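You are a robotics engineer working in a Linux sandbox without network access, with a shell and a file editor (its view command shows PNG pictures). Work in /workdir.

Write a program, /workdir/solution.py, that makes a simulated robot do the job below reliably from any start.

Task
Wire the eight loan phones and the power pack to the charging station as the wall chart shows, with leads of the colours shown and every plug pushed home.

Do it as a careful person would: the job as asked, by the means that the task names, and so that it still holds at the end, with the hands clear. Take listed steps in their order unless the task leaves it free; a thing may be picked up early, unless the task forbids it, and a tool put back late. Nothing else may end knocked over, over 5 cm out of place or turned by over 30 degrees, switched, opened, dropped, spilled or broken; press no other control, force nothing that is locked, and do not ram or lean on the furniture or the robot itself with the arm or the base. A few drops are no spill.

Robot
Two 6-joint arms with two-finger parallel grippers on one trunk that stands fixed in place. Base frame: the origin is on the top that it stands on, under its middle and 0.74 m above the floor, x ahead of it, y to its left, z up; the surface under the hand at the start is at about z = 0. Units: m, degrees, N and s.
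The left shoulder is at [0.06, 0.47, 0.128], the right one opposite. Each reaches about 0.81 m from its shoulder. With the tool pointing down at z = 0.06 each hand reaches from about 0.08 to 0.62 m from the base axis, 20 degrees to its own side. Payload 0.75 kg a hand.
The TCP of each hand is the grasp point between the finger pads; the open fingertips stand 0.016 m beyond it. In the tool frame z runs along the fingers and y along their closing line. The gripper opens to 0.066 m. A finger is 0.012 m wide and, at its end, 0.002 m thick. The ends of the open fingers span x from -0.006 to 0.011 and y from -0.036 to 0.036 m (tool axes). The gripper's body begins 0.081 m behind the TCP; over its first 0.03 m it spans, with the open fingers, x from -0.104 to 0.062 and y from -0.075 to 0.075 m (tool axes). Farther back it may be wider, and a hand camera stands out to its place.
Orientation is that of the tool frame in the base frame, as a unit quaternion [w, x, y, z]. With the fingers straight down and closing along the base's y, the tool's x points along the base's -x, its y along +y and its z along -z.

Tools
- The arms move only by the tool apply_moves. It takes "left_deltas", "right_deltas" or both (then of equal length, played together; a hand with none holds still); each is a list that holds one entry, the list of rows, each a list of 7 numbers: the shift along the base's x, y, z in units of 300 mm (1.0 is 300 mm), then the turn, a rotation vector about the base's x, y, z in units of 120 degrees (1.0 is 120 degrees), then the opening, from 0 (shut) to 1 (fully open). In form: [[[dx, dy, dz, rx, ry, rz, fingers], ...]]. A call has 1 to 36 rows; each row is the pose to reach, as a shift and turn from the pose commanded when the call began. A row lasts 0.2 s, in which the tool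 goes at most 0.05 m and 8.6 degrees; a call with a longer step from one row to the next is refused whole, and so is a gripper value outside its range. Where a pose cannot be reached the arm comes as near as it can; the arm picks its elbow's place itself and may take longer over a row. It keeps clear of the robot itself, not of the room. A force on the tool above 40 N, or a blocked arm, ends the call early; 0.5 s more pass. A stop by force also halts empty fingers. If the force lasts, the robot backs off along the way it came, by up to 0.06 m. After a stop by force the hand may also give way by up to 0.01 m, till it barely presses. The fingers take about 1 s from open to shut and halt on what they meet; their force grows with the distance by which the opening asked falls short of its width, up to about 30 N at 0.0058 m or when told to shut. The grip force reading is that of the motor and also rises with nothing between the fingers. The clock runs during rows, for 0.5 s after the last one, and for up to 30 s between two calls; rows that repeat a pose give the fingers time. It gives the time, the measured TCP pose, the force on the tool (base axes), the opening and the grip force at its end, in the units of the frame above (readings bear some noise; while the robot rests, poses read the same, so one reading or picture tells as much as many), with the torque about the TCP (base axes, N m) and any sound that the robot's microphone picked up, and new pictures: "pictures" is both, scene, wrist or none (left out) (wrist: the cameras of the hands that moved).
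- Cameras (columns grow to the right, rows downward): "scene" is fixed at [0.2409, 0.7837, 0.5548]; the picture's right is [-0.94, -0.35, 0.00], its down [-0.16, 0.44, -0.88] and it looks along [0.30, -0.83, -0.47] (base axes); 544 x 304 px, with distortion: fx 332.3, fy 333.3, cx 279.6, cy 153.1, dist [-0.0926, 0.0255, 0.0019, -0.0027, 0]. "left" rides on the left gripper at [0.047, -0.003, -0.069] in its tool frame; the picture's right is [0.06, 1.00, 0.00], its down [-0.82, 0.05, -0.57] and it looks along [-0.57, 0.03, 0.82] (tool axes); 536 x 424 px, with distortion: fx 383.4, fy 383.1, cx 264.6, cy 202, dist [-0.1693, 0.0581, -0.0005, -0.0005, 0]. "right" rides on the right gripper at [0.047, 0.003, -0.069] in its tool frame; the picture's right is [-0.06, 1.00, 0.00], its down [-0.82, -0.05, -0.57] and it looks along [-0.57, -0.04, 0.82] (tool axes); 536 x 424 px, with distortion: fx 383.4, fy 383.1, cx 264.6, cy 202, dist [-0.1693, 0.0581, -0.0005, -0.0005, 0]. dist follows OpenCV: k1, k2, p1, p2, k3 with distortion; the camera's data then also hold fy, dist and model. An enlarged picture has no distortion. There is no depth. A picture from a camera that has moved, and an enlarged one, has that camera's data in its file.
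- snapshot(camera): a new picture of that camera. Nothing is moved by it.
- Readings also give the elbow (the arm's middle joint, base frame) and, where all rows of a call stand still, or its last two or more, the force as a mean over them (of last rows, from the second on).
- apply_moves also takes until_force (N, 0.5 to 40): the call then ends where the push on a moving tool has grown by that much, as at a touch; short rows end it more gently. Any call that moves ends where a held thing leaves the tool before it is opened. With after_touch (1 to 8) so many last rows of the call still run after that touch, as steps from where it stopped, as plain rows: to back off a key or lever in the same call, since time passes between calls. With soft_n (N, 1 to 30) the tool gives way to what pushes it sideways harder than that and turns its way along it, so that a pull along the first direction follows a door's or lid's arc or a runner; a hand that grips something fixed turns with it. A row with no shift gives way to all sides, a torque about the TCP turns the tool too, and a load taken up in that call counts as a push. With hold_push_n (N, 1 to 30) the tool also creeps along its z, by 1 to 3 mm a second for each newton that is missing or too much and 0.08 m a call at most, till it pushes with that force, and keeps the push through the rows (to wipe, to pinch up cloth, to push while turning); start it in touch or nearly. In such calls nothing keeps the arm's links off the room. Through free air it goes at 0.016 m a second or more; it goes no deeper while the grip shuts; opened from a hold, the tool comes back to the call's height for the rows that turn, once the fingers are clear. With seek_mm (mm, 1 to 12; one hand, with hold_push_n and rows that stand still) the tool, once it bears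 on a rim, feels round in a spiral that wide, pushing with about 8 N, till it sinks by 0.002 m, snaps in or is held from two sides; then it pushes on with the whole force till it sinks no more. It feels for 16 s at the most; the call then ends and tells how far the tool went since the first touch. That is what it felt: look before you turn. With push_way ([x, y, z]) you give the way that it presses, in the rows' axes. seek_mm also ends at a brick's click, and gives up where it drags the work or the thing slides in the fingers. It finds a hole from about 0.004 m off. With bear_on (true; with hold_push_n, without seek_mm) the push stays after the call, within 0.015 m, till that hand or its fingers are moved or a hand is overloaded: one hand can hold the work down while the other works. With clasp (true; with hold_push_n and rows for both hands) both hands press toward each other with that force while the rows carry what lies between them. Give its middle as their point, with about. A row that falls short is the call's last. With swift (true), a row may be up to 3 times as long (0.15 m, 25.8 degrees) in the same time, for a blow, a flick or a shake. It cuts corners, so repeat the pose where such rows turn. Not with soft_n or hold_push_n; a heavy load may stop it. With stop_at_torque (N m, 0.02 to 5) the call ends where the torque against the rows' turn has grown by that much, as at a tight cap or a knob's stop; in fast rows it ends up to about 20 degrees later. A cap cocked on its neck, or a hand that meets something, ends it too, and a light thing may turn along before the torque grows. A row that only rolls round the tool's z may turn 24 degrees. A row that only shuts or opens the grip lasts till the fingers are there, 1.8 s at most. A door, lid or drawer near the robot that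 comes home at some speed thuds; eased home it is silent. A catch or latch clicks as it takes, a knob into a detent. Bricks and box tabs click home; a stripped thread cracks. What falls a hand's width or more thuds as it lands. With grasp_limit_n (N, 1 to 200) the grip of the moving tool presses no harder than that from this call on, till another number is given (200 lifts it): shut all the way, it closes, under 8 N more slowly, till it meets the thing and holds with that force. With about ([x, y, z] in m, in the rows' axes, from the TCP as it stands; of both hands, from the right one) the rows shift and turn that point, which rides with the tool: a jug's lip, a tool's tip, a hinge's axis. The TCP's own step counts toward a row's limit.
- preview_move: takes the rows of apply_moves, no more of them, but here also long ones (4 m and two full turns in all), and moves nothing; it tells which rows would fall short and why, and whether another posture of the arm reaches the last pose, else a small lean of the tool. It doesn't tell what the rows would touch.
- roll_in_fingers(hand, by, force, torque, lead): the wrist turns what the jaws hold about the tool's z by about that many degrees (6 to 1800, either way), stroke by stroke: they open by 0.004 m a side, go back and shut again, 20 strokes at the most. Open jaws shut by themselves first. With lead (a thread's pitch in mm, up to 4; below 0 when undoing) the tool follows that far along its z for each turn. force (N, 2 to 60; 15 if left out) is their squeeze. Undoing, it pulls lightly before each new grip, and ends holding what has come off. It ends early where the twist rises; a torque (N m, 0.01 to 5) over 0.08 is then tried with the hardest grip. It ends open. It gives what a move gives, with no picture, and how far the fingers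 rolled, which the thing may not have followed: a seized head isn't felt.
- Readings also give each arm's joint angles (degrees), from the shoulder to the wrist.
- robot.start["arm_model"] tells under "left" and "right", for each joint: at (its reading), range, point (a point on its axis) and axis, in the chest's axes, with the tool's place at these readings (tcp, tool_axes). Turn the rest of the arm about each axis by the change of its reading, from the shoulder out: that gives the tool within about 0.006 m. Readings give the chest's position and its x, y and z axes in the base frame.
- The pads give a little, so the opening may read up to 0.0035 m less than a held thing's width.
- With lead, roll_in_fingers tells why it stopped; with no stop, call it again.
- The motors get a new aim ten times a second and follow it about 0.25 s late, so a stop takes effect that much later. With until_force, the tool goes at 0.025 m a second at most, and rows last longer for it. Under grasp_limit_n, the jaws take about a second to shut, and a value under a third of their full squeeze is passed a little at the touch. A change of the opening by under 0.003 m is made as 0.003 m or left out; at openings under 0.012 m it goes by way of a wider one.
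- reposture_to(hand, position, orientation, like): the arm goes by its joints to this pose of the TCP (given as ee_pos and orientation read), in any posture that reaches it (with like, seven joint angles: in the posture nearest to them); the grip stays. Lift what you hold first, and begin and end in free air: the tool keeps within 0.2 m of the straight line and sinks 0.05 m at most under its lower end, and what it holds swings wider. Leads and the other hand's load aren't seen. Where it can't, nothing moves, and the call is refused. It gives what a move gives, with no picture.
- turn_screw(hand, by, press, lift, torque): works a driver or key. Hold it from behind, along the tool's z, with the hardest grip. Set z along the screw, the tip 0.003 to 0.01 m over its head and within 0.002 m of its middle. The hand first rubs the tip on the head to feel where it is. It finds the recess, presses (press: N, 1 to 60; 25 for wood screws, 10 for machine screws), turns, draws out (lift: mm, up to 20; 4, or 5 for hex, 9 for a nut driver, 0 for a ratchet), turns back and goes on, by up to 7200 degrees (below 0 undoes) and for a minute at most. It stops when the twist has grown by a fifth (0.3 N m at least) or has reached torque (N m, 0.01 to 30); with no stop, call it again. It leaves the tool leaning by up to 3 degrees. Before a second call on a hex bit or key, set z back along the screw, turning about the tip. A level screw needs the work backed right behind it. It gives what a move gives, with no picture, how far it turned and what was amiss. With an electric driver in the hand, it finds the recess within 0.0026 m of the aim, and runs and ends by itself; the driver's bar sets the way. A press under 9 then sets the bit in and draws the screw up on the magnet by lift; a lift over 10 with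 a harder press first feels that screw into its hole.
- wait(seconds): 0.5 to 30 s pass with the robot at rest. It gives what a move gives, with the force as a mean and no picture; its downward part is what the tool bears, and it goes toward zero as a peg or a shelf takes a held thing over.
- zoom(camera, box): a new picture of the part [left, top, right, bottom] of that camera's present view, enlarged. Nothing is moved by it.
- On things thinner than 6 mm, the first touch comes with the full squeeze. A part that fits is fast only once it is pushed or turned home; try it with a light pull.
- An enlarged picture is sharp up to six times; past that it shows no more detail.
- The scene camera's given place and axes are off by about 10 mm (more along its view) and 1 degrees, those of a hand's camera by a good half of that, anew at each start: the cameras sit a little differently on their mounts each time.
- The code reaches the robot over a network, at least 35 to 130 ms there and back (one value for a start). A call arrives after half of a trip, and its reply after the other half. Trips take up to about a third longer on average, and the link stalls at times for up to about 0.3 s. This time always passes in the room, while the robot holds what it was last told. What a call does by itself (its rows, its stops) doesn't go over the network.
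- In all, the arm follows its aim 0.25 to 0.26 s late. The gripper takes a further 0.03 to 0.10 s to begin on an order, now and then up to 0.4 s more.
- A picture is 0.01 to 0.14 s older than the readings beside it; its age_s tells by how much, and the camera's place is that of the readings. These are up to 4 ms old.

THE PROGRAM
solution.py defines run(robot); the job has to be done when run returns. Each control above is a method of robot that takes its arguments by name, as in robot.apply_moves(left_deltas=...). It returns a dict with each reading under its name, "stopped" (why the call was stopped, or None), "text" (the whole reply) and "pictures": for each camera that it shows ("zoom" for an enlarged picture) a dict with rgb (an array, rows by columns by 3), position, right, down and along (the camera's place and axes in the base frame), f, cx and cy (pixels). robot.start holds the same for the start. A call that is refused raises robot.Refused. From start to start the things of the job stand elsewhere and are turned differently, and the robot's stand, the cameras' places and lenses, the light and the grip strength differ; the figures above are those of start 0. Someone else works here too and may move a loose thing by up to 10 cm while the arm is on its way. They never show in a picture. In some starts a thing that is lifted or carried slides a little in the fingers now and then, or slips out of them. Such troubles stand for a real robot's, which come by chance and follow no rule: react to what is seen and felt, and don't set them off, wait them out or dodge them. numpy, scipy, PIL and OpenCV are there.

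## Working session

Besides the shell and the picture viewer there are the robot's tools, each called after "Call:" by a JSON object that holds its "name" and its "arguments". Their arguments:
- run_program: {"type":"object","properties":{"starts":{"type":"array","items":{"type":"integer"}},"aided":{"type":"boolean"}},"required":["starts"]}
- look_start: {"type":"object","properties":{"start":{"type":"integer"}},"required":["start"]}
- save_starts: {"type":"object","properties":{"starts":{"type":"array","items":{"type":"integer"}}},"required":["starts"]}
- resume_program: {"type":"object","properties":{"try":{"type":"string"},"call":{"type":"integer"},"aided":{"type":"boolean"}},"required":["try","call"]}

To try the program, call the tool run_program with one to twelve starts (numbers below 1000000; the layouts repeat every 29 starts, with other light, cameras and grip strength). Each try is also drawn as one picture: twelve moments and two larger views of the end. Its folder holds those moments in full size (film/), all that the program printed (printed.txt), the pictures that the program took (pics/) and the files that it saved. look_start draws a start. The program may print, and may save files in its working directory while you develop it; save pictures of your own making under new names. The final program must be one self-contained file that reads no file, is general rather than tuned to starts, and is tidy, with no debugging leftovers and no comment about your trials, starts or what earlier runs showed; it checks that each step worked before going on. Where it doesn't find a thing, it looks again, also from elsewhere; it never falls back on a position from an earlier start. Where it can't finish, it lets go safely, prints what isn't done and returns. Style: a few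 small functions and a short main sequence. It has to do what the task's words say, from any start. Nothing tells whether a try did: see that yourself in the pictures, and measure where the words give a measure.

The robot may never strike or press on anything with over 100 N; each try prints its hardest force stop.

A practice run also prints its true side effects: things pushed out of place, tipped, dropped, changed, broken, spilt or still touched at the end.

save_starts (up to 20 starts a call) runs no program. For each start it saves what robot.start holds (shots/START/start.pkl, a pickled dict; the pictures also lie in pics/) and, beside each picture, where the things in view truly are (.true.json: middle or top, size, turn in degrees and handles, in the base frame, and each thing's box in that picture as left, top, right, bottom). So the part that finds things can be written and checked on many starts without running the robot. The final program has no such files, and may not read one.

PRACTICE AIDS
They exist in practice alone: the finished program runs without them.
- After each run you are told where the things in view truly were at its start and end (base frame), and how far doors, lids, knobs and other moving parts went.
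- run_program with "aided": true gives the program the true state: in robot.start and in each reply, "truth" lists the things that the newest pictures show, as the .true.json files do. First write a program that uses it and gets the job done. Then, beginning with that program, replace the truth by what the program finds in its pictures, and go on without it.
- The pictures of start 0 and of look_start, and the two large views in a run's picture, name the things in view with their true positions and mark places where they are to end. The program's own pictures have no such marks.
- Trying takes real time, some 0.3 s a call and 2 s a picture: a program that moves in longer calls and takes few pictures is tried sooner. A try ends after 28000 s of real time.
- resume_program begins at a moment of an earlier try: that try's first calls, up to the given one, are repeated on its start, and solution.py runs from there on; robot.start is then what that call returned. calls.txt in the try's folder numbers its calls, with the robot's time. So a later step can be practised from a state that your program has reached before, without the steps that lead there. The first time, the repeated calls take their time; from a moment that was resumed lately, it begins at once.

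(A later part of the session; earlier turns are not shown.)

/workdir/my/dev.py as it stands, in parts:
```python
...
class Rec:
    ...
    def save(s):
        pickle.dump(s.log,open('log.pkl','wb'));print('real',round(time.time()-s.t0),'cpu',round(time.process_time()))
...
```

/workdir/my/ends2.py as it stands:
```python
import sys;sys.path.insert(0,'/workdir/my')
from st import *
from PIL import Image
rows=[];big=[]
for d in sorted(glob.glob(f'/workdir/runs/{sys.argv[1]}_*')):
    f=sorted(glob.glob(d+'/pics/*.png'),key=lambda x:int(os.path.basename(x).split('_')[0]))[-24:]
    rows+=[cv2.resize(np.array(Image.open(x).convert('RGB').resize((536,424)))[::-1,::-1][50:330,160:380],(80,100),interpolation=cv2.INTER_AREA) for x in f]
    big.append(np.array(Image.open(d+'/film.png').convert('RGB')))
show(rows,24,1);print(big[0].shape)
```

Call:
{"name": "run_program", "arguments": {"starts": [229,230,231,232,233,234,235,236,237,238,239,240]}}

```text
start 229: the program ran to its end; ended at 1058 s after 558 calls; force stops 1, the hardest at 40 N; side effects: none; picture: runs/056_start229/film.png
truly, at the start (base frame, m): white lead middle [0.176, 0.264, 0.002]; wide plug middle [0.26, 0.307, 0.004], turned -75.0 degrees; red lead middle [0.111, 0.199, 0.002]; wide plug middle [0.203, 0.224, 0.004], turned -87.0 degrees; white lead middle [0.15, 0.105, 0.003]; red lead middle [0.129, 0.054, 0.003]; wide plug middle [0.219, 0.063, 0.005], turned -97.0 degrees; red lead middle [0.141, -0.019, 0.002]; wide plug middle [0.234, 0.0, 0.004], turned -91.0 degrees; white lead middle [0.107, -0.11, 0.003]; wide plug middle [0.199, -0.088, 0.005], turned -90.0 degrees; white lead middle [0.168, -0.089, 0.002]; red lead middle [0.151, -0.236, 0.003]; wide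 plug middle [0.247, -0.217, 0.004], turned -87.0 degrees; black lead middle [0.119, -0.284, 0.003]; loan phone middle [0.439, 0.123, 0.068], turned -91.0 degrees
truly, at the end (base frame, m): white lead middle [0.257, 0.212, 0.022]; red lead middle [0.25, -0.127, 0.022]; wide plug middle [0.304, -0.079, 0.028], turned -91.0 degrees; narrow plug middle [0.353, -0.148, 0.067], turned -91.0 degrees; white lead middle [0.256, 0.144, 0.022]; red lead middle [0.254, 0.01, 0.023]; red lead middle [0.263, 0.209, 0.038]; white lead middle [0.258, -0.132, 0.037]; wide plug middle [0.302, -0.215, 0.028], turned -91.0 degrees; white lead middle [0.253, -0.196, 0.024]; narrow plug middle [0.352, -0.216, 0.068], turned -91.0 degrees; red lead middle [0.257, 0.051, 0.039]; black lead middle [0.215, -0.32, 0.012]; round plug middle [0.3, -0.273, 0.027], turned -91.0 degrees; round plug middle [0.308, -0.379, 0.027], turned -106.0 degrees; power pack middle [0.402, -0.405, 0.048], turned -106.0 degrees
All leads are wired and their plugs are home.

start 230: the program ran to its end; ended at 1020 s after 540 calls; force stops 1, the hardest at 40 N; side effects: none; picture: runs/056_start230/film.png
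truly, at the start (base frame, m): white lead middle [0.252, 0.353, 0.002]; wide plug middle [0.347, 0.356, 0.004], turned -101.0 degrees; narrow plug middle [0.34, 0.316, 0.004], turned -101.0 degrees; red lead middle [0.178, 0.187, 0.002]; wide plug middle [0.27, 0.211, 0.004], turned -88.0 degrees; narrow plug middle [0.271, 0.171, 0.004], turned -88.0 degrees; white lead middle [0.231, 0.141, 0.002]; wide plug middle [0.327, 0.146, 0.004], turned -106.0 degrees; narrow plug middle [0.316, 0.108, 0.004], turned -106.0 degrees; red lead middle [0.22, 0.065, 0.002]; wide plug middle [0.316, 0.068, 0.004], turned -101.0 degrees; narrow plug middle [0.308, 0.029, 0.004], turned -101.0 degrees; red lead middle [0.21, -0.038, 0.002]; wide plug middle [0.3, -0.008, 0.004], turned -84.0 degrees; narrow plug middle [0.304, -0.048, 0.004], turned -84.0 degrees; white lead middle [0.229, -0.111, 0.002]
truly, at the end (base frame, m): white lead middle [0.327, 0.206, 0.023]; wide plug middle [0.379, 0.257, 0.028], turned -89.0 degrees; narrow plug middle [0.43, 0.189, 0.067], turned -89.0 degrees; red lead middle [0.331, 0.003, 0.023]; wide plug middle [0.382, 0.053, 0.028], turned -89.0 degrees; narrow plug middle [0.433, -0.014, 0.067], turned -89.0 degrees; white lead middle [0.339, 0.131, 0.02]; wide plug middle [0.38, 0.189, 0.028], turned -88.0 degrees; narrow plug middle [0.431, 0.123, 0.067], turned -90.0 degrees; red lead middle [0.333, 0.045, 0.04]; wide plug middle [0.383, -0.015, 0.028], turned -89.0 degrees; narrow plug middle [0.432, 0.054, 0.067], turned -89.0 degrees; red lead middle [0.334, 0.204, 0.039]; wide plug middle [0.381, 0.121, 0.028], turned -89.0 degrees; narrow plug middle [0.429, 0.257, 0.067], turned -89.0 degrees; white lead middle [0.334, -0.2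, 0.023]
All leads are wired and their plugs are home.

start 231: the program ran to its end; ended at 1053 s after 564 calls; force stops 7, the hardest at 40 N; side effects: none; picture: runs/056_start231/film.png
truly, at the start (base frame, m): white lead middle [0.289, 0.333, 0.002]; wide plug middle [0.376, 0.293, 0.004], turned -127.0 degrees; narrow plug middle [0.351, 0.261, 0.004], turned -127.0 degrees; red lead middle [0.283, 0.201, 0.002]; wide plug middle [0.376, 0.222, 0.004], turned -90.0 degrees; narrow plug middle [0.376, 0.182, 0.004], turned -90.0 degrees; white lead middle [0.284, 0.129, 0.002]; wide plug middle [0.378, 0.142, 0.004], turned -95.0 degrees; narrow plug middle [0.374, 0.103, 0.004], turned -95.0 degrees; red lead middle [0.262, 0.055, 0.002]; wide plug middle [0.356, 0.066, 0.004], turned -96.0 degrees; narrow plug middle [0.352, 0.026, 0.004], turned -96.0 degrees; red lead middle [0.27, -0.034, 0.002]; wide plug middle [0.362, -0.01, 0.004], turned -88.0 degrees; narrow plug middle [0.363, -0.05, 0.004], turned -88.0 degrees; white lead middle [0.277, -0.096, 0.002]
truly, at the end (base frame, m): white lead middle [0.373, 0.203, 0.022]; red lead middle [0.378, 0.001, 0.023]; white lead middle [0.374, 0.137, 0.022]; red lead middle [0.38, 0.04, 0.042]; wide plug middle [0.432, -0.017, 0.028], turned -88.0 degrees; narrow plug middle [0.48, 0.052, 0.067], turned -88.0 degrees; red lead middle [0.378, 0.2, 0.039]; white lead middle [0.387, -0.205, 0.022]; wide plug middle [0.436, -0.153, 0.028], turned -88.0 degrees; narrow plug middle [0.489, -0.219, 0.067], turned -88.0 degrees; white lead middle [0.39, -0.14, 0.038]; wide plug middle [0.438, -0.221, 0.028], turned -88.0 degrees; red lead middle [0.385, -0.142, 0.023]; black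 lead middle [0.345, -0.317, 0.013]; round plug middle [0.44, -0.279, 0.028], turned -88.0 degrees; round plug middle [0.429, -0.379, 0.028], turned -107.0 degrees
All leads are wired and their plugs are home.

start 232: the program ran to its end; ended at 1055 s after 541 calls; force stops 9, the hardest at 40 N; side effects: none; picture: runs/056_start232/film.png
truly, at the start (base frame, m): white lead middle [0.19, 0.213, 0.002]; wide plug middle [0.28, 0.245, 0.004], turned -83.0 degrees; narrow plug middle [0.284, 0.206, 0.004], turned -83.0 degrees; red lead middle [0.275, 0.217, 0.006]; wide plug middle [0.367, 0.234, 0.004], turned -91.0 degrees; narrow plug middle [0.366, 0.194, 0.004], turned -91.0 degrees; white lead middle [0.256, 0.091, 0.002]; wide plug middle [0.333, 0.146, 0.004], turned -67.0 degrees; narrow plug middle [0.349, 0.109, 0.004], turned -67.0 degrees; red lead middle [0.26, 0.034, 0.002]; wide plug middle [0.35, 0.066, 0.004], turned -83.0 degrees; narrow plug middle [0.354, 0.026, 0.004], turned -83.0 degrees; red lead middle [0.247, -0.038, 0.002]; wide plug middle [0.339, -0.011, 0.004], turned -86.0 degrees; narrow plug middle [0.341, -0.05, 0.004], turned -86.0 degrees; white lead middle [0.291, -0.106, 0.002]
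truly, at the end (base frame, m): white lead middle [0.388, 0.148, 0.022]; wide plug middle [0.441, 0.197, 0.028], turned -92.0 degrees; narrow plug middle [0.49, 0.127, 0.067], turned -92.0 degrees; red lead middle [0.398, 0.212, 0.04]; wide plug middle [0.439, 0.129, 0.028], turned -92.0 degrees; narrow plug middle [0.494, 0.263, 0.067], turned -91.0 degrees; white lead middle [0.39, 0.216, 0.023]; wide plug middle [0.443, 0.265, 0.028], turned -92.0 degrees; narrow plug middle [0.492, 0.195, 0.067], turned -92.0 degrees; red lead middle [0.388, 0.009, 0.024]; wide plug middle [0.437, 0.061, 0.028], turned -92.0 degrees; narrow plug middle [0.486, -0.008, 0.067], turned -92.0 degrees; red lead middle [0.386, 0.053, 0.045]; wide plug middle [0.435, -0.007, 0.028], turned -92.0 degrees; narrow plug middle [0.488, 0.059, 0.067], turned -92.0 degrees; white lead middle [0.386, -0.127, 0.038]
All leads are wired and their plugs are home.

start 233: the program ran to its end; ended at 1104 s after 574 calls; force stops 4, the hardest at 40 N; side effects: none; picture: runs/056_start233/film.png
truly, at the start (base frame, m): white lead middle [0.169, 0.268, 0.002]; wide plug middle [0.263, 0.28, 0.004], turned -96.0 degrees; narrow plug middle [0.259, 0.24, 0.004], turned -96.0 degrees; red lead middle [0.261, 0.214, 0.002]; wide plug middle [0.334, 0.277, 0.004], turned -84.0 degrees; narrow plug middle [0.337, 0.238, 0.004], turned -84.0 degrees; white lead middle [0.211, 0.125, 0.002]; wide plug middle [0.303, 0.15, 0.004], turned -88.0 degrees; narrow plug middle [0.304, 0.11, 0.004], turned -88.0 degrees; red lead middle [0.229, 0.057, 0.002]; wide plug middle [0.324, 0.066, 0.004], turned -97.0 degrees; narrow plug middle [0.319, 0.026, 0.004], turned -97.0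 degrees; red lead middle [0.25, -0.033, 0.002]; wide plug middle [0.343, -0.012, 0.004], turned -90.0 degrees; narrow plug middle [0.343, -0.052, 0.004], turned -90.0 degrees; white lead middle [0.243, -0.109, 0.002]
truly, at the end (base frame, m): white lead middle [0.322, 0.208, 0.022]; wide plug middle [0.37, 0.261, 0.028], turned -87.0 degrees; narrow plug middle [0.424, 0.195, 0.067], turned -87.0 degrees; red lead middle [0.352, -0.025, 0.026]; wide plug middle [0.381, 0.058, 0.028], turned -87.0 degrees; narrow plug middle [0.434, -0.007, 0.067], turned -87.0 degrees; white lead middle [0.324, 0.141, 0.022]; wide plug middle [0.374, 0.193, 0.028], turned -87.0 degrees; narrow plug middle [0.427, 0.128, 0.067], turned -87.0 degrees; red lead middle [0.327, 0.206, 0.038]; wide plug middle [0.377, 0.126, 0.028], turned -88.0 degrees; narrow plug middle [0.421, 0.263, 0.067], turned -87.0 degrees; red lead middle [0.331, 0.046, 0.042]; wide plug middle [0.384, -0.011, 0.028], turned -87.0 degrees; narrow plug middle [0.431, 0.06, 0.067], turned -87.0 degrees; white lead middle [0.344, -0.2, 0.022]
All leads are wired and their plugs are home.

start 234: the program ran to its end; ended at 1171 s after 639 calls; force stops 9, the hardest at 40 N; side effects: none; picture: runs/056_start234/film.png
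truly, at the start (base frame, m): white lead middle [0.277, 0.353, 0.002]; wide plug middle [0.369, 0.377, 0.004], turned -87.0 degrees; narrow plug middle [0.371, 0.337, 0.004], turned -87.0 degrees; red lead middle [0.245, 0.266, 0.002]; wide plug middle [0.34, 0.272, 0.004], turned -99.0 degrees; narrow plug middle [0.334, 0.233, 0.004], turned -99.0 degrees; white lead middle [0.286, 0.169, 0.002]; wide plug middle [0.377, 0.195, 0.004], turned -86.0 degrees; narrow plug middle [0.379, 0.155, 0.004], turned -86.0 degrees; red lead middle [0.288, 0.095, 0.002]; wide plug middle [0.38, 0.116, 0.004], turned -90.0 degrees; narrow plug middle [0.38, 0.076, 0.004], turned -90.0 degrees; red lead middle [0.267, 0.02, 0.002]; wide plug middle [0.36, 0.04, 0.004], turned -90.0 degrees; narrow plug middle [0.359, 0.0, 0.004], turned -90.0 degrees; white lead middle [0.285, -0.051, 0.002]
truly, at the end (base frame, m): white lead middle [0.364, 0.263, 0.022]; wide plug middle [0.413, 0.316, 0.028], turned -87.0 degrees; narrow plug middle [0.467, 0.251, 0.067], turned -87.0 degrees; red lead middle [0.373, 0.061, 0.022]; wide plug middle [0.424, 0.113, 0.028], turned -87.0 degrees; narrow plug middle [0.478, 0.048, 0.067], turned -88.0 degrees; white lead middle [0.367, 0.197, 0.022]; wide plug middle [0.417, 0.248, 0.028], turned -87.0 degrees; narrow plug middle [0.471, 0.182, 0.067], turned -87.0 degrees; red lead middle [0.377, 0.103, 0.037]; wide plug middle [0.428, 0.045, 0.028], turned -87.0 degrees; narrow plug middle [0.474, 0.115, 0.067], turned -87.0 degrees; red lead middle [0.37, 0.261, 0.039]; wide plug middle [0.421, 0.181, 0.028], turned -87.0 degrees; narrow plug middle [0.464, 0.318, 0.067], turned -86.0 degrees; white lead middle [0.387, -0.144, 0.023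]
Setback: the plug has shifted in the fingers.
All leads are wired and their plugs are home.

start 235: the program ran to its end; ended at 1200 s after 635 calls; force stops 13, the hardest at 40 N; side effects: none; picture: runs/056_start235/film.png
truly, at the start (base frame, m): white lead middle [0.381, 0.43, 0.002]; wide plug middle [0.476, 0.43, 0.004], turned -102.0 degrees; narrow plug middle [0.467, 0.391, 0.004], turned -102.0 degrees; red lead middle [0.324, 0.291, 0.002]; wide plug middle [0.415, 0.318, 0.004], turned -86.0 degrees; narrow plug middle [0.418, 0.278, 0.004], turned -86.0 degrees; white lead middle [0.255, 0.218, 0.002]; wide plug middle [0.35, 0.209, 0.004], turned -108.0 degrees; narrow plug middle [0.337, 0.171, 0.004], turned -108.0 degrees; red lead middle [0.312, 0.116, 0.002]; wide plug middle [0.407, 0.121, 0.004], turned -99.0 degrees; narrow plug middle [0.4, 0.081, 0.004], turned -99.0 degrees; red lead middle [0.232, 0.041, 0.002]; wide plug middle [0.325, 0.057, 0.004], turned -93.0 degrees; narrow plug middle [0.323, 0.017, 0.004], turned -93.0 degrees; white lead middle [0.236, -0.055, 0.002]
truly, at the end (base frame, m): white lead middle [0.402, 0.265, 0.022]; wide plug middle [0.454, 0.316, 0.028], turned -89.0 degrees; narrow plug middle [0.505, 0.248, 0.067], turned -89.0 degrees; red lead middle [0.402, 0.062, 0.024]; wide plug middle [0.457, 0.112, 0.028], turned -89.0 degrees; narrow plug middle [0.508, 0.045, 0.067], turned -89.0 degrees; white lead middle [0.404, 0.197, 0.022]; wide plug middle [0.455, 0.248, 0.028], turned -89.0 degrees; narrow plug middle [0.505, 0.181, 0.067], turned -89.0 degrees; red lead middle [0.405, -0.076, 0.024]; wide plug middle [0.459, -0.024, 0.028], turned -89.0 degrees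; narrow plug middle [0.51, -0.091, 0.067], turned -89.0 degrees; red lead middle [0.409, 0.263, 0.042]; wide plug middle [0.456, 0.18, 0.028], turned -89.0 degrees; narrow plug middle [0.504, 0.316, 0.067], turned -89.0 degrees; white lead middle [0.413, -0.078, 0.04]
Setback: the plug has shifted in the fingers.
Setback: the plug had to be laid down again.
Setback: the plug had to be laid down again.
All leads are wired and their plugs are home.

start 236: the program ran to its end; ended at 1238 s after 730 calls; force stops 11, the hardest at 40 N; side effects: none; picture: runs/056_start236/film.png
truly, at the start (base frame, m): white lead middle [0.297, 0.227, 0.002]; wide plug middle [0.384, 0.265, 0.004], turned -79.0 degrees; narrow plug middle [0.391, 0.225, 0.004], turned -79.0 degrees; red lead middle [0.276, 0.169, 0.002]; wide plug middle [0.369, 0.191, 0.004], turned -90.0 degrees; narrow plug middle [0.369, 0.151, 0.004], turned -90.0 degrees; white lead middle [0.262, 0.059, 0.002]; wide plug middle [0.348, 0.099, 0.004], turned -77.0 degrees; narrow plug middle [0.357, 0.06, 0.004], turned -77.0 degrees; red lead middle [0.252, -0.012, 0.002]; wide plug middle [0.342, 0.019, 0.004], turned -83.0 degrees; narrow plug middle [0.346, -0.021, 0.004], turned -83.0 degrees; red lead middle [0.309, -0.059, 0.002]; wide plug middle [0.403, -0.043, 0.004], turned -93.0 degrees; narrow plug middle [0.401, -0.083, 0.004], turned -93.0 degrees; white lead middle [0.291, -0.171, 0.002]
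truly, at the end (base frame, m): white lead middle [0.395, 0.165, 0.023]; wide plug middle [0.449, 0.213, 0.028], turned -92.0 degrees; narrow plug middle [0.497, 0.144, 0.067], turned -91.0 degrees; red lead middle [0.395, -0.043, 0.023]; white lead middle [0.394, 0.096, 0.023]; wide plug middle [0.447, 0.145, 0.028], turned -90.0 degrees; narrow plug middle [0.495, 0.076, 0.067], turned -91.0 degrees; red lead middle [0.393, 0.002, 0.042]; red lead middle [0.401, 0.162, 0.04]; narrow plug middle [0.499, 0.211, 0.067], turned -91.0 degrees; white lead middle [0.387, -0.244, 0.022]; narrow plug middle [0.488, -0.264, 0.067], turned -91.0 degrees; white lead middle [0.393, -0.179, 0.039]; red lead middle [0.391, -0.179, 0.024]; wide plug middle [0.441, -0.127, 0.028], turned -92.0 degrees; black lead middle [0.343, -0.381, 0.012]
Setback: the plug had to be laid down again.
All leads are wired and their plugs are home.

start 237: the program ran to its end; ended at 1118 s after 614 calls; force stops 9, the hardest at 40 N; side effects: none; picture: runs/056_start237/film.png
truly, at the start (base frame, m): white lead middle [0.24, 0.292, 0.002]; wide plug middle [0.326, 0.251, 0.004], turned -129.0 degrees; wide plug middle [0.339, 0.177, 0.004], turned -97.0 degrees; narrow plug middle [0.334, 0.137, 0.004], turned -97.0 degrees; white lead middle [0.283, 0.075, 0.002]; wide plug middle [0.376, 0.096, 0.004], turned -90.0 degrees; narrow plug middle [0.376, 0.056, 0.004], turned -90.0 degrees; red lead middle [0.28, -0.017, 0.002]; wide plug middle [0.371, 0.017, 0.004], turned -78.0 degrees; narrow plug middle [0.373, -0.022, 0.004], turned -81.0 degrees; red lead middle [0.283, -0.08, 0.003]; wide plug middle [0.374, -0.059, 0.004], turned -87.0 degrees; narrow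 plug middle [0.377, -0.096, 0.004], turned -90.0 degrees; white lead middle [0.259, -0.132, 0.002]; wide plug middle [0.355, -0.13, 0.004], turned -102.0 degrees; narrow plug middle [0.346, -0.169, 0.004], turned -102.0 degrees
truly, at the end (base frame, m): white lead middle [0.363, 0.157, 0.022]; red lead middle [0.382, -0.046, 0.023]; wide plug middle [0.428, 0.008, 0.028], turned -85.0 degrees; narrow plug middle [0.484, -0.056, 0.067], turned -85.0 degrees; white lead middle [0.37, 0.088, 0.023]; red lead middle [0.38, -0.003, 0.04]; wide plug middle [0.434, -0.06, 0.028], turned -85.0 degrees; narrow plug middle [0.478, 0.012, 0.067], turned -85.0 degrees; red lead middle [0.369, 0.154, 0.04]; white lead middle [0.399, -0.249, 0.023]; white lead middle [0.398, -0.185, 0.038]; red lead middle [0.393, -0.182, 0.023]; wide plug middle [0.44, -0.127, 0.028], turned -85.0 degrees; black lead middle [0.376, -0.373, 0.014]; round plug middle [0.456, -0.321, 0.028], turned -85.0 degrees; round plug middle [0.476, -0.416, 0.029], turned -101.0 degrees
Setback: the plug has shifted in the fingers.
Setback: the plug has shifted in the fingers.
All leads are wired and their plugs are home.

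start 238: the program ran to its end; ended at 1036 s after 550 calls; force stops 7, the hardest at 40 N; side effects: none; picture: runs/056_start238/film.png
truly, at the start (base frame, m): white lead middle [0.24, 0.386, 0.002]; wide plug middle [0.332, 0.364, 0.004], turned -116.0 degrees; narrow plug middle [0.315, 0.328, 0.004], turned -116.0 degrees; red lead middle [0.169, 0.242, 0.003]; wide plug middle [0.262, 0.263, 0.004], turned -87.0 degrees; narrow plug middle [0.262, 0.223, 0.004], turned -94.0 degrees; white lead middle [0.175, 0.199, 0.003]; wide plug middle [0.267, 0.189, 0.005], turned -111.0 degrees; red lead middle [0.265, 0.118, 0.002]; wide plug middle [0.333, 0.187, 0.004], turned -82.0 degrees; narrow plug middle [0.338, 0.147, 0.004], turned -82.0 degrees; red lead middle [0.197, 0.016, 0.002]; wide plug middle [0.289, 0.04, 0.004], turned -88.0 degrees; narrow plug middle [0.29, 0.0, 0.004], turned -88.0 degrees; white lead middle [0.181, -0.043, 0.002]; wide plug middle [0.275, -0.034, 0.004], turned -97.0 degrees
truly, at the end (base frame, m): white lead middle [0.321, 0.246, 0.022]; red lead middle [0.343, 0.041, 0.024]; white lead middle [0.329, 0.18, 0.022]; red lead middle [0.349, 0.049, 0.069]; wide plug middle [0.399, 0.031, 0.028], turned -83.0 degrees; narrow plug middle [0.44, 0.105, 0.068], turned -83.0 degrees; red lead middle [0.327, 0.243, 0.039]; white lead middle [0.369, -0.158, 0.023]; wide plug middle [0.415, -0.104, 0.028], turned -83.0 degrees; white lead middle [0.367, -0.095, 0.039]; red lead middle [0.366, -0.095, 0.024]; black lead middle [0.326, -0.257, 0.013]; round plug middle [0.401, -0.318, 0.028], turned -104.0 degrees; loan phone middle [0.498, 0.317, 0.068], turned -83.0 degrees; power pack middle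 [0.495, -0.342, 0.048], turned -104.0 degrees; loan phone middle [0.506, 0.249, 0.068], turned -83.0 degrees
All leads are wired and their plugs are home.

start 239: the program ran to its end; ended at 1148 s after 601 calls; force stops 2, the hardest at 40 N; side effects: none; picture: runs/056_start239/film.png
truly, at the start (base frame, m): white lead middle [0.106, 0.316, 0.002]; wide plug middle [0.196, 0.356, 0.004], turned -74.0 degrees; narrow plug middle [0.198, 0.313, 0.004], turned -77.0 degrees; red lead middle [0.133, 0.251, 0.002]; wide plug middle [0.224, 0.275, 0.004], turned -86.0 degrees; narrow plug middle [0.227, 0.239, 0.004], turned -88.0 degrees; white lead middle [0.155, 0.188, 0.002]; wide plug middle [0.249, 0.203, 0.004], turned -93.0 degrees; narrow plug middle [0.247, 0.163, 0.004], turned -93.0 degrees; red lead middle [0.169, 0.174, 0.005]; wide plug middle [0.26, 0.156, 0.011], turned -115.0 degrees; narrow plug middle [0.254, 0.137, 0.004], turned -102.0 degrees; red lead middle [0.201, 0.1, 0.002]; wide plug middle [0.295, 0.081, 0.004], turned -112.0 degrees; narrow plug middle [0.278, 0.045, 0.004], turned -113.0 degrees; white lead middle [0.167, -0.03, 0.002]
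truly, at the end (base frame, m): white lead middle [0.284, 0.204, 0.022]; wide plug middle [0.337, 0.253, 0.028], turned -92.0 degrees; narrow plug middle [0.385, 0.182, 0.067], turned -92.0 degrees; red lead middle [0.285, 0.111, 0.035]; wide plug middle [0.33, 0.049, 0.028], turned -92.0 degrees; narrow plug middle [0.383, 0.115, 0.067], turned -92.0 degrees; white lead middle [0.286, 0.272, 0.022]; wide plug middle [0.34, 0.32, 0.028], turned -92.0 degrees; narrow plug middle [0.387, 0.251, 0.067], turned -92.0 degrees; red lead middle [0.279, 0.069, 0.023]; wide plug middle [0.333, 0.117, 0.028], turned -92.0 degrees; narrow plug middle [0.381, 0.047, 0.067], turned -92.0 degrees; red lead middle [0.291, 0.269, 0.039]; wide plug middle [0.335, 0.185, 0.028], turned -92.0 degrees; narrow plug middle [0.39, 0.318, 0.067], turned -91.0 degrees; white lead middle [0.28, -0.071, 0.039]
Setback: no red narrow plug lies where one was seen.
All leads are wired and their plugs are home.

start 240: the program ran to its end; ended at 1011 s after 534 calls; force stops 2, the hardest at 40 N; side effects: none; picture: runs/056_start240/film.png
truly, at the start (base frame, m): white lead middle [0.188, 0.223, 0.002]; wide plug middle [0.251, 0.294, 0.004], turned -54.0 degrees; narrow plug middle [0.274, 0.262, 0.004], turned -54.0 degrees; red lead middle [0.258, 0.186, 0.004]; wide plug middle [0.344, 0.226, 0.004], turned -76.0 degrees; narrow plug middle [0.354, 0.187, 0.004], turned -80.0 degrees; white lead middle [0.261, 0.149, 0.002]; wide plug middle [0.36, 0.144, 0.004], turned -102.0 degrees; narrow plug middle [0.338, 0.106, 0.004], turned -100.0 degrees; red lead middle [0.248, 0.045, 0.002]; wide plug middle [0.34, 0.069, 0.004], turned -87.0 degrees;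 narrow plug middle [0.342, 0.029, 0.004], turned -87.0 degrees; red lead middle [0.239, -0.021, 0.002]; wide plug middle [0.331, -0.002, 0.004], turned -89.0 degrees; narrow plug middle [0.332, -0.037, 0.004], turned -92.0 degrees; white lead middle [0.206, -0.021, 0.005]
truly, at the end (base frame, m): white lead middle [0.347, 0.146, 0.022]; wide plug middle [0.398, 0.196, 0.028], turned -89.0 degrees; narrow plug middle [0.449, 0.129, 0.067], turned -89.0 degrees; red lead middle [0.348, 0.011, 0.023]; wide plug middle [0.4, 0.061, 0.028], turned -89.0 degrees; narrow plug middle [0.451, -0.007, 0.067], turned -89.0 degrees; white lead middle [0.346, 0.213, 0.022]; wide plug middle [0.397, 0.264, 0.028], turned -89.0 degrees; narrow plug middle [0.448, 0.197, 0.067], turned -89.0 degrees; red lead middle [0.35, -0.127, 0.023]; wide plug middle [0.402, -0.076, 0.028], turned -89.0 degrees; narrow plug middle [0.453, -0.143, 0.067], turned -89.0 degrees; red lead middle [0.351, 0.211, 0.039]; wide plug middle [0.399, 0.129, 0.028], turned -90.0 degrees; narrow plug middle [0.447, 0.265, 0.067], turned -89.0 degrees; white lead middle [0.357, -0.13, 0.04]
All leads are wired and their plugs are home.
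```

```bash
cd /workdir; python my/ends2.py 056; cmp solution.py runs/056_start240/solution.py && echo same
```

```text
(1000, 1280, 3)
same
```

View /workdir/runs/056_start238/film.png

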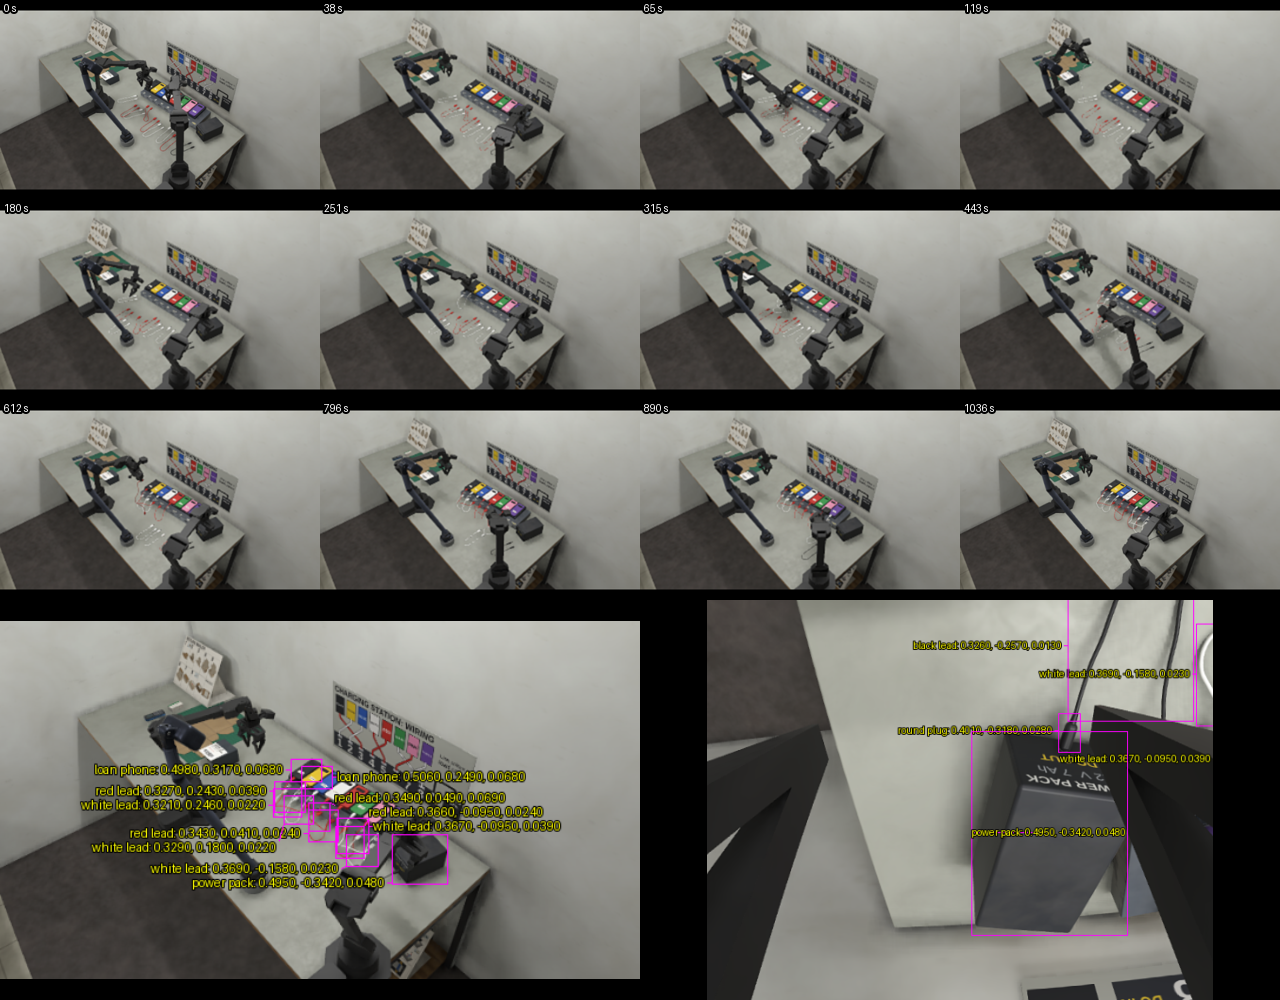

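View /workdir/my/m.png

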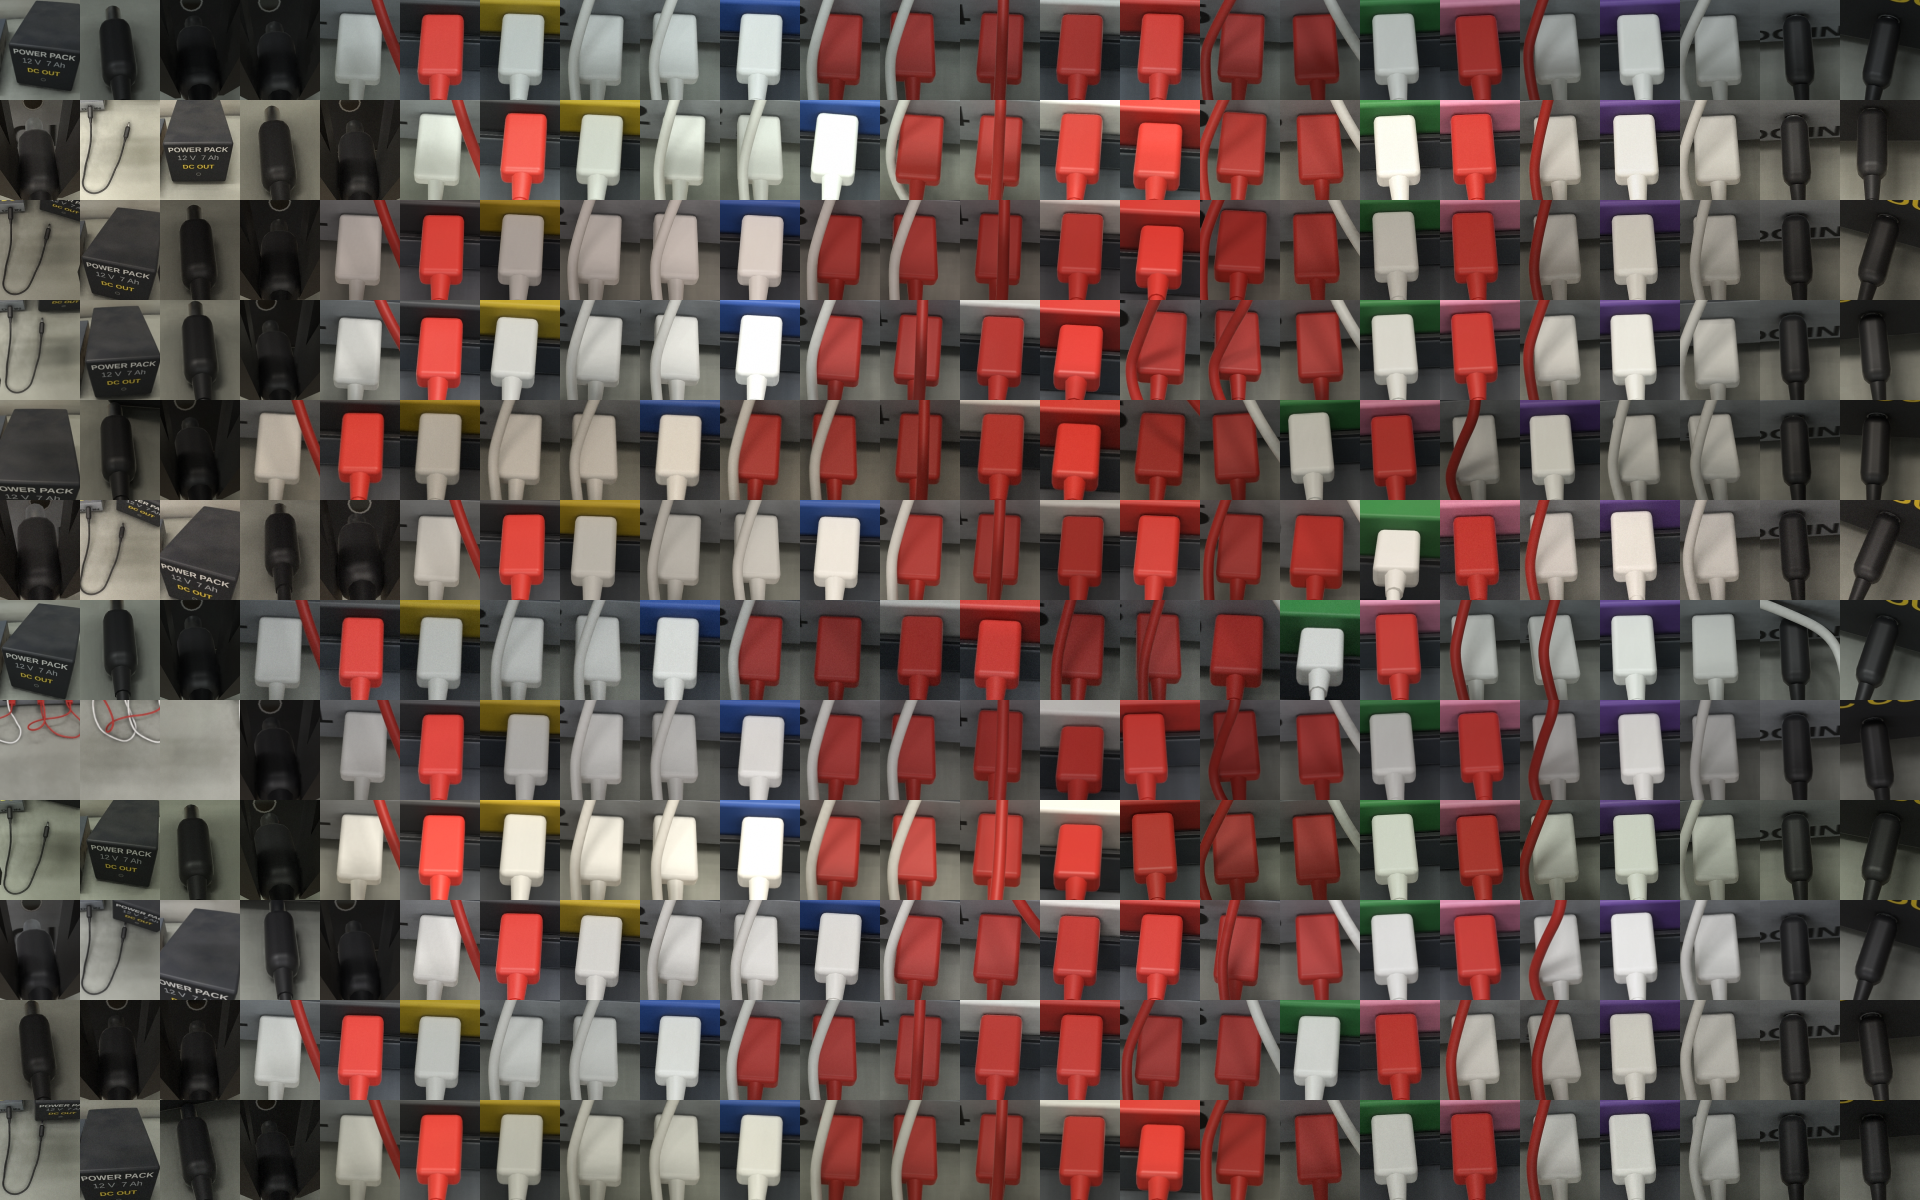

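```bash
cd /workdir; python - <<'E'
import glob,os,numpy as np
from PIL import Image
d='runs/056_start238'
f=sorted(glob.glob(d+'/pics/*.png'),key=lambda x:int(os.path.basename(x).split('_')[0]))
print(len(f)); print([os.path.basename(x) for x in f[:16]]); print([os.path.basename(x) for x in f[-16:]])
print(sorted(os.listdir(d+'/film')))
sel=f[-14:-8]
ims=[np.array(Image.open(x).convert('RGB').resize((536,424)))[::-1,::-1] for x in sel]
top=np.vstack([np.hstack(ims[:3]),np.hstack(ims[3:])])
fl=sorted(glob.glob(d+'/film/*'))
Image.fromarray(top).save('my/m2.png')
E
grep -nE "#|open\(|truth|import |print\(" solution.py | head -60; (cd my; python lint.py | tail -5)
```

```text
127
['000_scene.png', '000_left.png', '000_right.png', '003_left.png', '004_right.png', '007_left.png', '008_right.png', '010_left.png', '011_right.png', '013_left.png', '014_right.png', '017_left.png', '018_right.png', '020_left.png', '021_right.png', '024_left.png']
['570_zoom.png', '572_zoom.png', '574_zoom.png', '576_zoom.png', '578_zoom.png', '580_zoom.png', '582_zoom.png', '584_zoom.png', '588_zoom.png', '590_zoom.png', '592_zoom.png', '594_zoom.png', '596_zoom.png', '598_zoom.png', '600_zoom.png', '602_zoom.png']
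['00_0s.png', '01_38s.png', '02_65s.png', '03_119s.png', '04_180s.png', '05_251s.png', '06_315s.png', '07_443s.png', '08_612s.png', '09_796s.png', '10_890s.png', '11_1036s.png']
1:import contextlib
2:import dataclasses
3:import functools
4:import itertools
5:import operator
6:import re
8:import cv2
9:import numpy as np
10:from numpy.linalg import inv, norm
11:from scipy import ndimage
12:from scipy.optimize import linear_sum_assignment
13:from scipy.spatial.transform import Rotation
19:# ---------------------------------------------------------------- geometry
82:# ---------------------------------------------------------------- pictures
84:LYING = frame([[0, -1, 0], [-1, 0, 0], [0, 0, -1]], (0, 0, 0))    # picture axes on a level face
85:UPRIGHT = frame([[0, 0, 1], [-1, 0, 0], [0, -1, 0]], (0, 0, 0))   # and on one that faces the robot
155:    grain = np.random.default_rng(0).random(patch.shape, "f")   # keeps blank areas from matching
175:# ---------------------------------------------------------------- arms
178:FINGERTIP = np.array([8.6 * MM, OPEN / 2, 15.3 * MM])   # an open finger's corner on the camera's side
179:CORNERS = (0.075, 0, -0.06), (-0.104, 0, -0.081)        # of the hand's camera, and of its body on the other side
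180:STIFFNESS = np.array([150.0, 130.0, 250.0, 40.0, 65.0, 40.0])   # of the joints, N m per radian
187:SETBACKS = Trouble, ValueError, cv2.error   # the last two come of a picture to which nothing can be fitted
206:        self.drift = np.zeros(2)   # how far, in millimetres, to aim beside a mouth to hit it
258:        loads = (points[2], 2, 0.67), (points[4], 3, 2.87), (T[:3, 3], 6, 1.73)   # place, joints before it, newtons
267:        weight = np.array([10, 10, 10, 1, 1, 1]) ** 2   # the position is told more finely than the angles
316:            low = min(here[2, 3], pose[2, 3]) < 0.05   # close to the table the hand goes gently
366:        count = 36 if max(turns, default=0) < 80 * DEG else 15   # a call's rows must stay within half a turn
371:            short = re.search(r"out of reach.*?row (\d+)(?:.*?short by ([\d.]+) m)?", reply["text"])   # such a row ends the call
430:# ---------------------------------------------------------------- the station, and calibrating the arms on it
431:# All poses are in the station's frame: origin on the table under port 5, x into the station, y to the left.
489:        scores = np.maximum(3 * scores - 2 * scores.max(0) - 0.5, 0)   # a numeral counts less where another fits better
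583:# ---------------------------------------------------------------- the wall chart and the power pack
594:    shade = cv2.medianBlur(np.where(b < 0.7, ground[..., 2] - 1, rgb[..., 2]).astype("B"), 7)   # the ground with its shadows
683:# ---------------------------------------------------------------- plugs
684:# A plug's frame: origin on its axis where the metal pin leaves the body, x along the pin.
726:    unit = view.focal[0] * MM / norm(prior[:3, 3] - view.pose[:3, 3])   # pixels to the millimetre
745:            fall = abs(fall) if colour == "black" else fall   # shadows and fingers can be darker still
755:# ---------------------------------------------------------------- leads on the table
758:LEAD, STEP = 0.36, 5 * MM   # a lead's length, and the steps in which its cable is traced
759:FRONT, NECK = 11, -17   # other spots than its rear end at which a plug can be gripped, in millimetres ahead of that
768:    cable: tuple = ()        # poses along its cable, as far as that shows
769:    tangled: bool = True     # the cable may lie on or under another
770:    curl: int = 0            # the side to which it is seen to curl, if that is clear
771:    crowding: float = 0.0    # square millimetres of other things on it and close beside it
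772:    spots: tuple = (0,)      # where to grip it, the roomiest first
773:    flaws: int = 0           # in how many ways it does not quite look like a plug
774:    tries: int = 0           # how often a hand has reached for it
775:    checked: bool = False    # its kind is known from a close look
776:    fresh: bool = True       # no lead has been lifted since it was last seen
777:    settled: bool = False    # it lay there before the lead in hand was laid out
804:def footprint(kind, yaw):
820:        self.tried = []   # the plugs that a hand has reached for in vain
836:        shapes = np.array([footprint(*trial) for trial in trials])
879:        if plug.kind is not BARREL:   # a red plug's flanks show as well as its top
942:# ---------------------------------------------------------------- handling plugs
944:HANG = 0.355              # a lead whose one plug is held this high hangs clear of the table,
945:DANGLE = (0.065, 0.015)   # with its other plug so far behind it and beside it
946:SHED = 0.47               # at this height another lead that has caught on it slides off
947:EMPTY = 1.5 * MM          # fingers that close farther hold nothing
948:PUSHING = np.array([22, 27, 32, 36]) * DEG        # leans of the fingers that keep them off a socket's face,
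attrs? {'random': 155, 'as_matrix': 273, 'Refused': 356, 'as_rotvec': 42, 'start': 351}
unused ['LABEL', 'SOCKET', 'VOLTS']
```

View /workdir/my/m2.png

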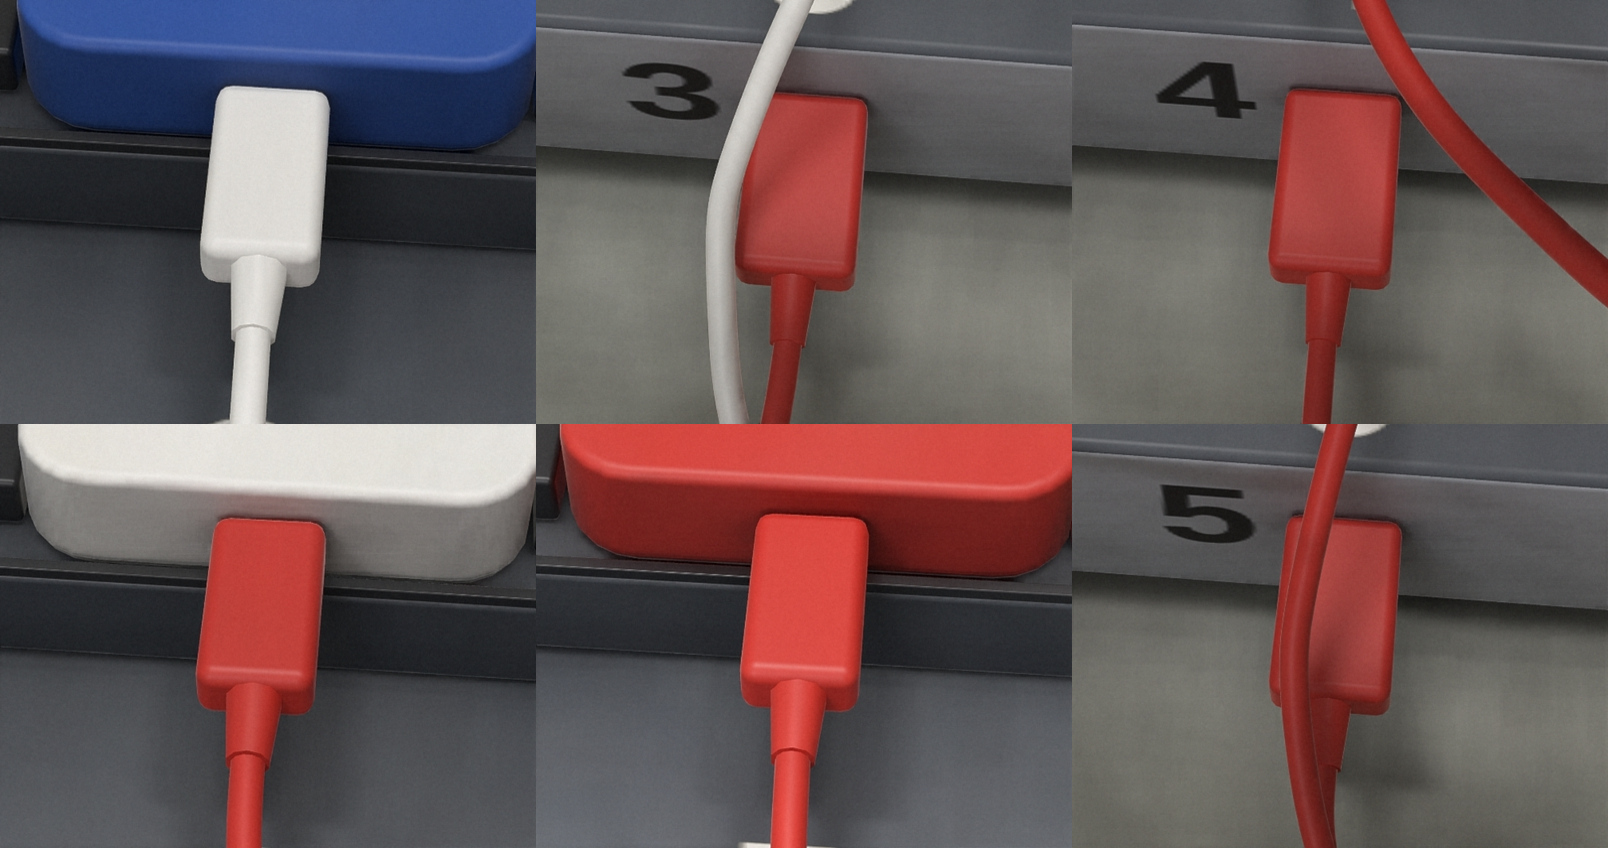

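```bash
cd /workdir; grep -nE "\b(LABEL|SOCKET|VOLTS)\b" solution.py; grep -nE "truth|open\(|\.true|pickle|start [0-9]" solution.py; echo; cat runs/05[56]_start*/printed.txt | sort | uniq -c; grep -l Setback runs/05[56]_start*/printed.txt | wc -l; tail -32 solution.py
```

```text
435:SOCKET = (16, 9), lambda u, v: 0.4 * block(u, v, 10.9, 5.1) - 1.4 * block(u, v, 9.5, 3.7)
438:VOLTS = (18, 8), lambda u, v: -lettering(u, v, "5V", 13.2, 6, 12)
439:LABEL = (39, 25), lambda u, v: block(u, v, 30, 15.5) - 0.35 * block(u, v, 25, 8)
464:    (port_pose(bay) @ UPRIGHT, PORT), (phone_pose(bay) @ UPRIGHT, SOCKET),
465:    (at_bay(bay, 0.43, 0.66, 10.25) @ UPRIGHT, VOLTS), (at_bay(bay, 90.45, 0, 75.2) @ LYING, LABEL))]

     24 All leads are wired and their plugs are home.
      1 Setback: no red narrow plug lies where one was seen.
      2 Setback: the fingers caught more than the plug.
      4 Setback: the plug had to be laid down again.
      8 Setback: the plug has shifted in the fingers.
9
        while links := self.pending():
            if not fine:
                self.attempt(self.survey)
            links[0].tries += 1
            fine = self.attempt(self.advance, links[0])
            if "pop" in self.rig.heard or not self.pending():
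                fine = not any(self.attempt(self.inspect) for _ in range(3)) and fine
        for arm in self.rig.arms:
            self.attempt(self.rig.rest, arm)


def prepare(rig):
    """Looks at the station, the wall chart and the power pack; gives the job, or None if that fails time and again."""
    for _ in range(3):
        try:
            rig.move({arm: [arm.raised()] for arm in rig.arms})
            survey_station(rig)
            return Job(rig, read_chart(rig), find_pack(rig))
        except SETBACKS as trouble:
            print(f"Setback: {trouble}.")
    return None


def run(robot):
    rig = Rig(robot)
    job = prepare(rig)
    if job is None:
        print("Nothing is wired.")
        return
    job.wire()
    missing = [f"{link.first.name} to {link.second.name}" for link in job.links if not link.done]
    print(f"Not wired: {', '.join(missing)}." if missing else "All leads are wired and their plugs are home.")
```

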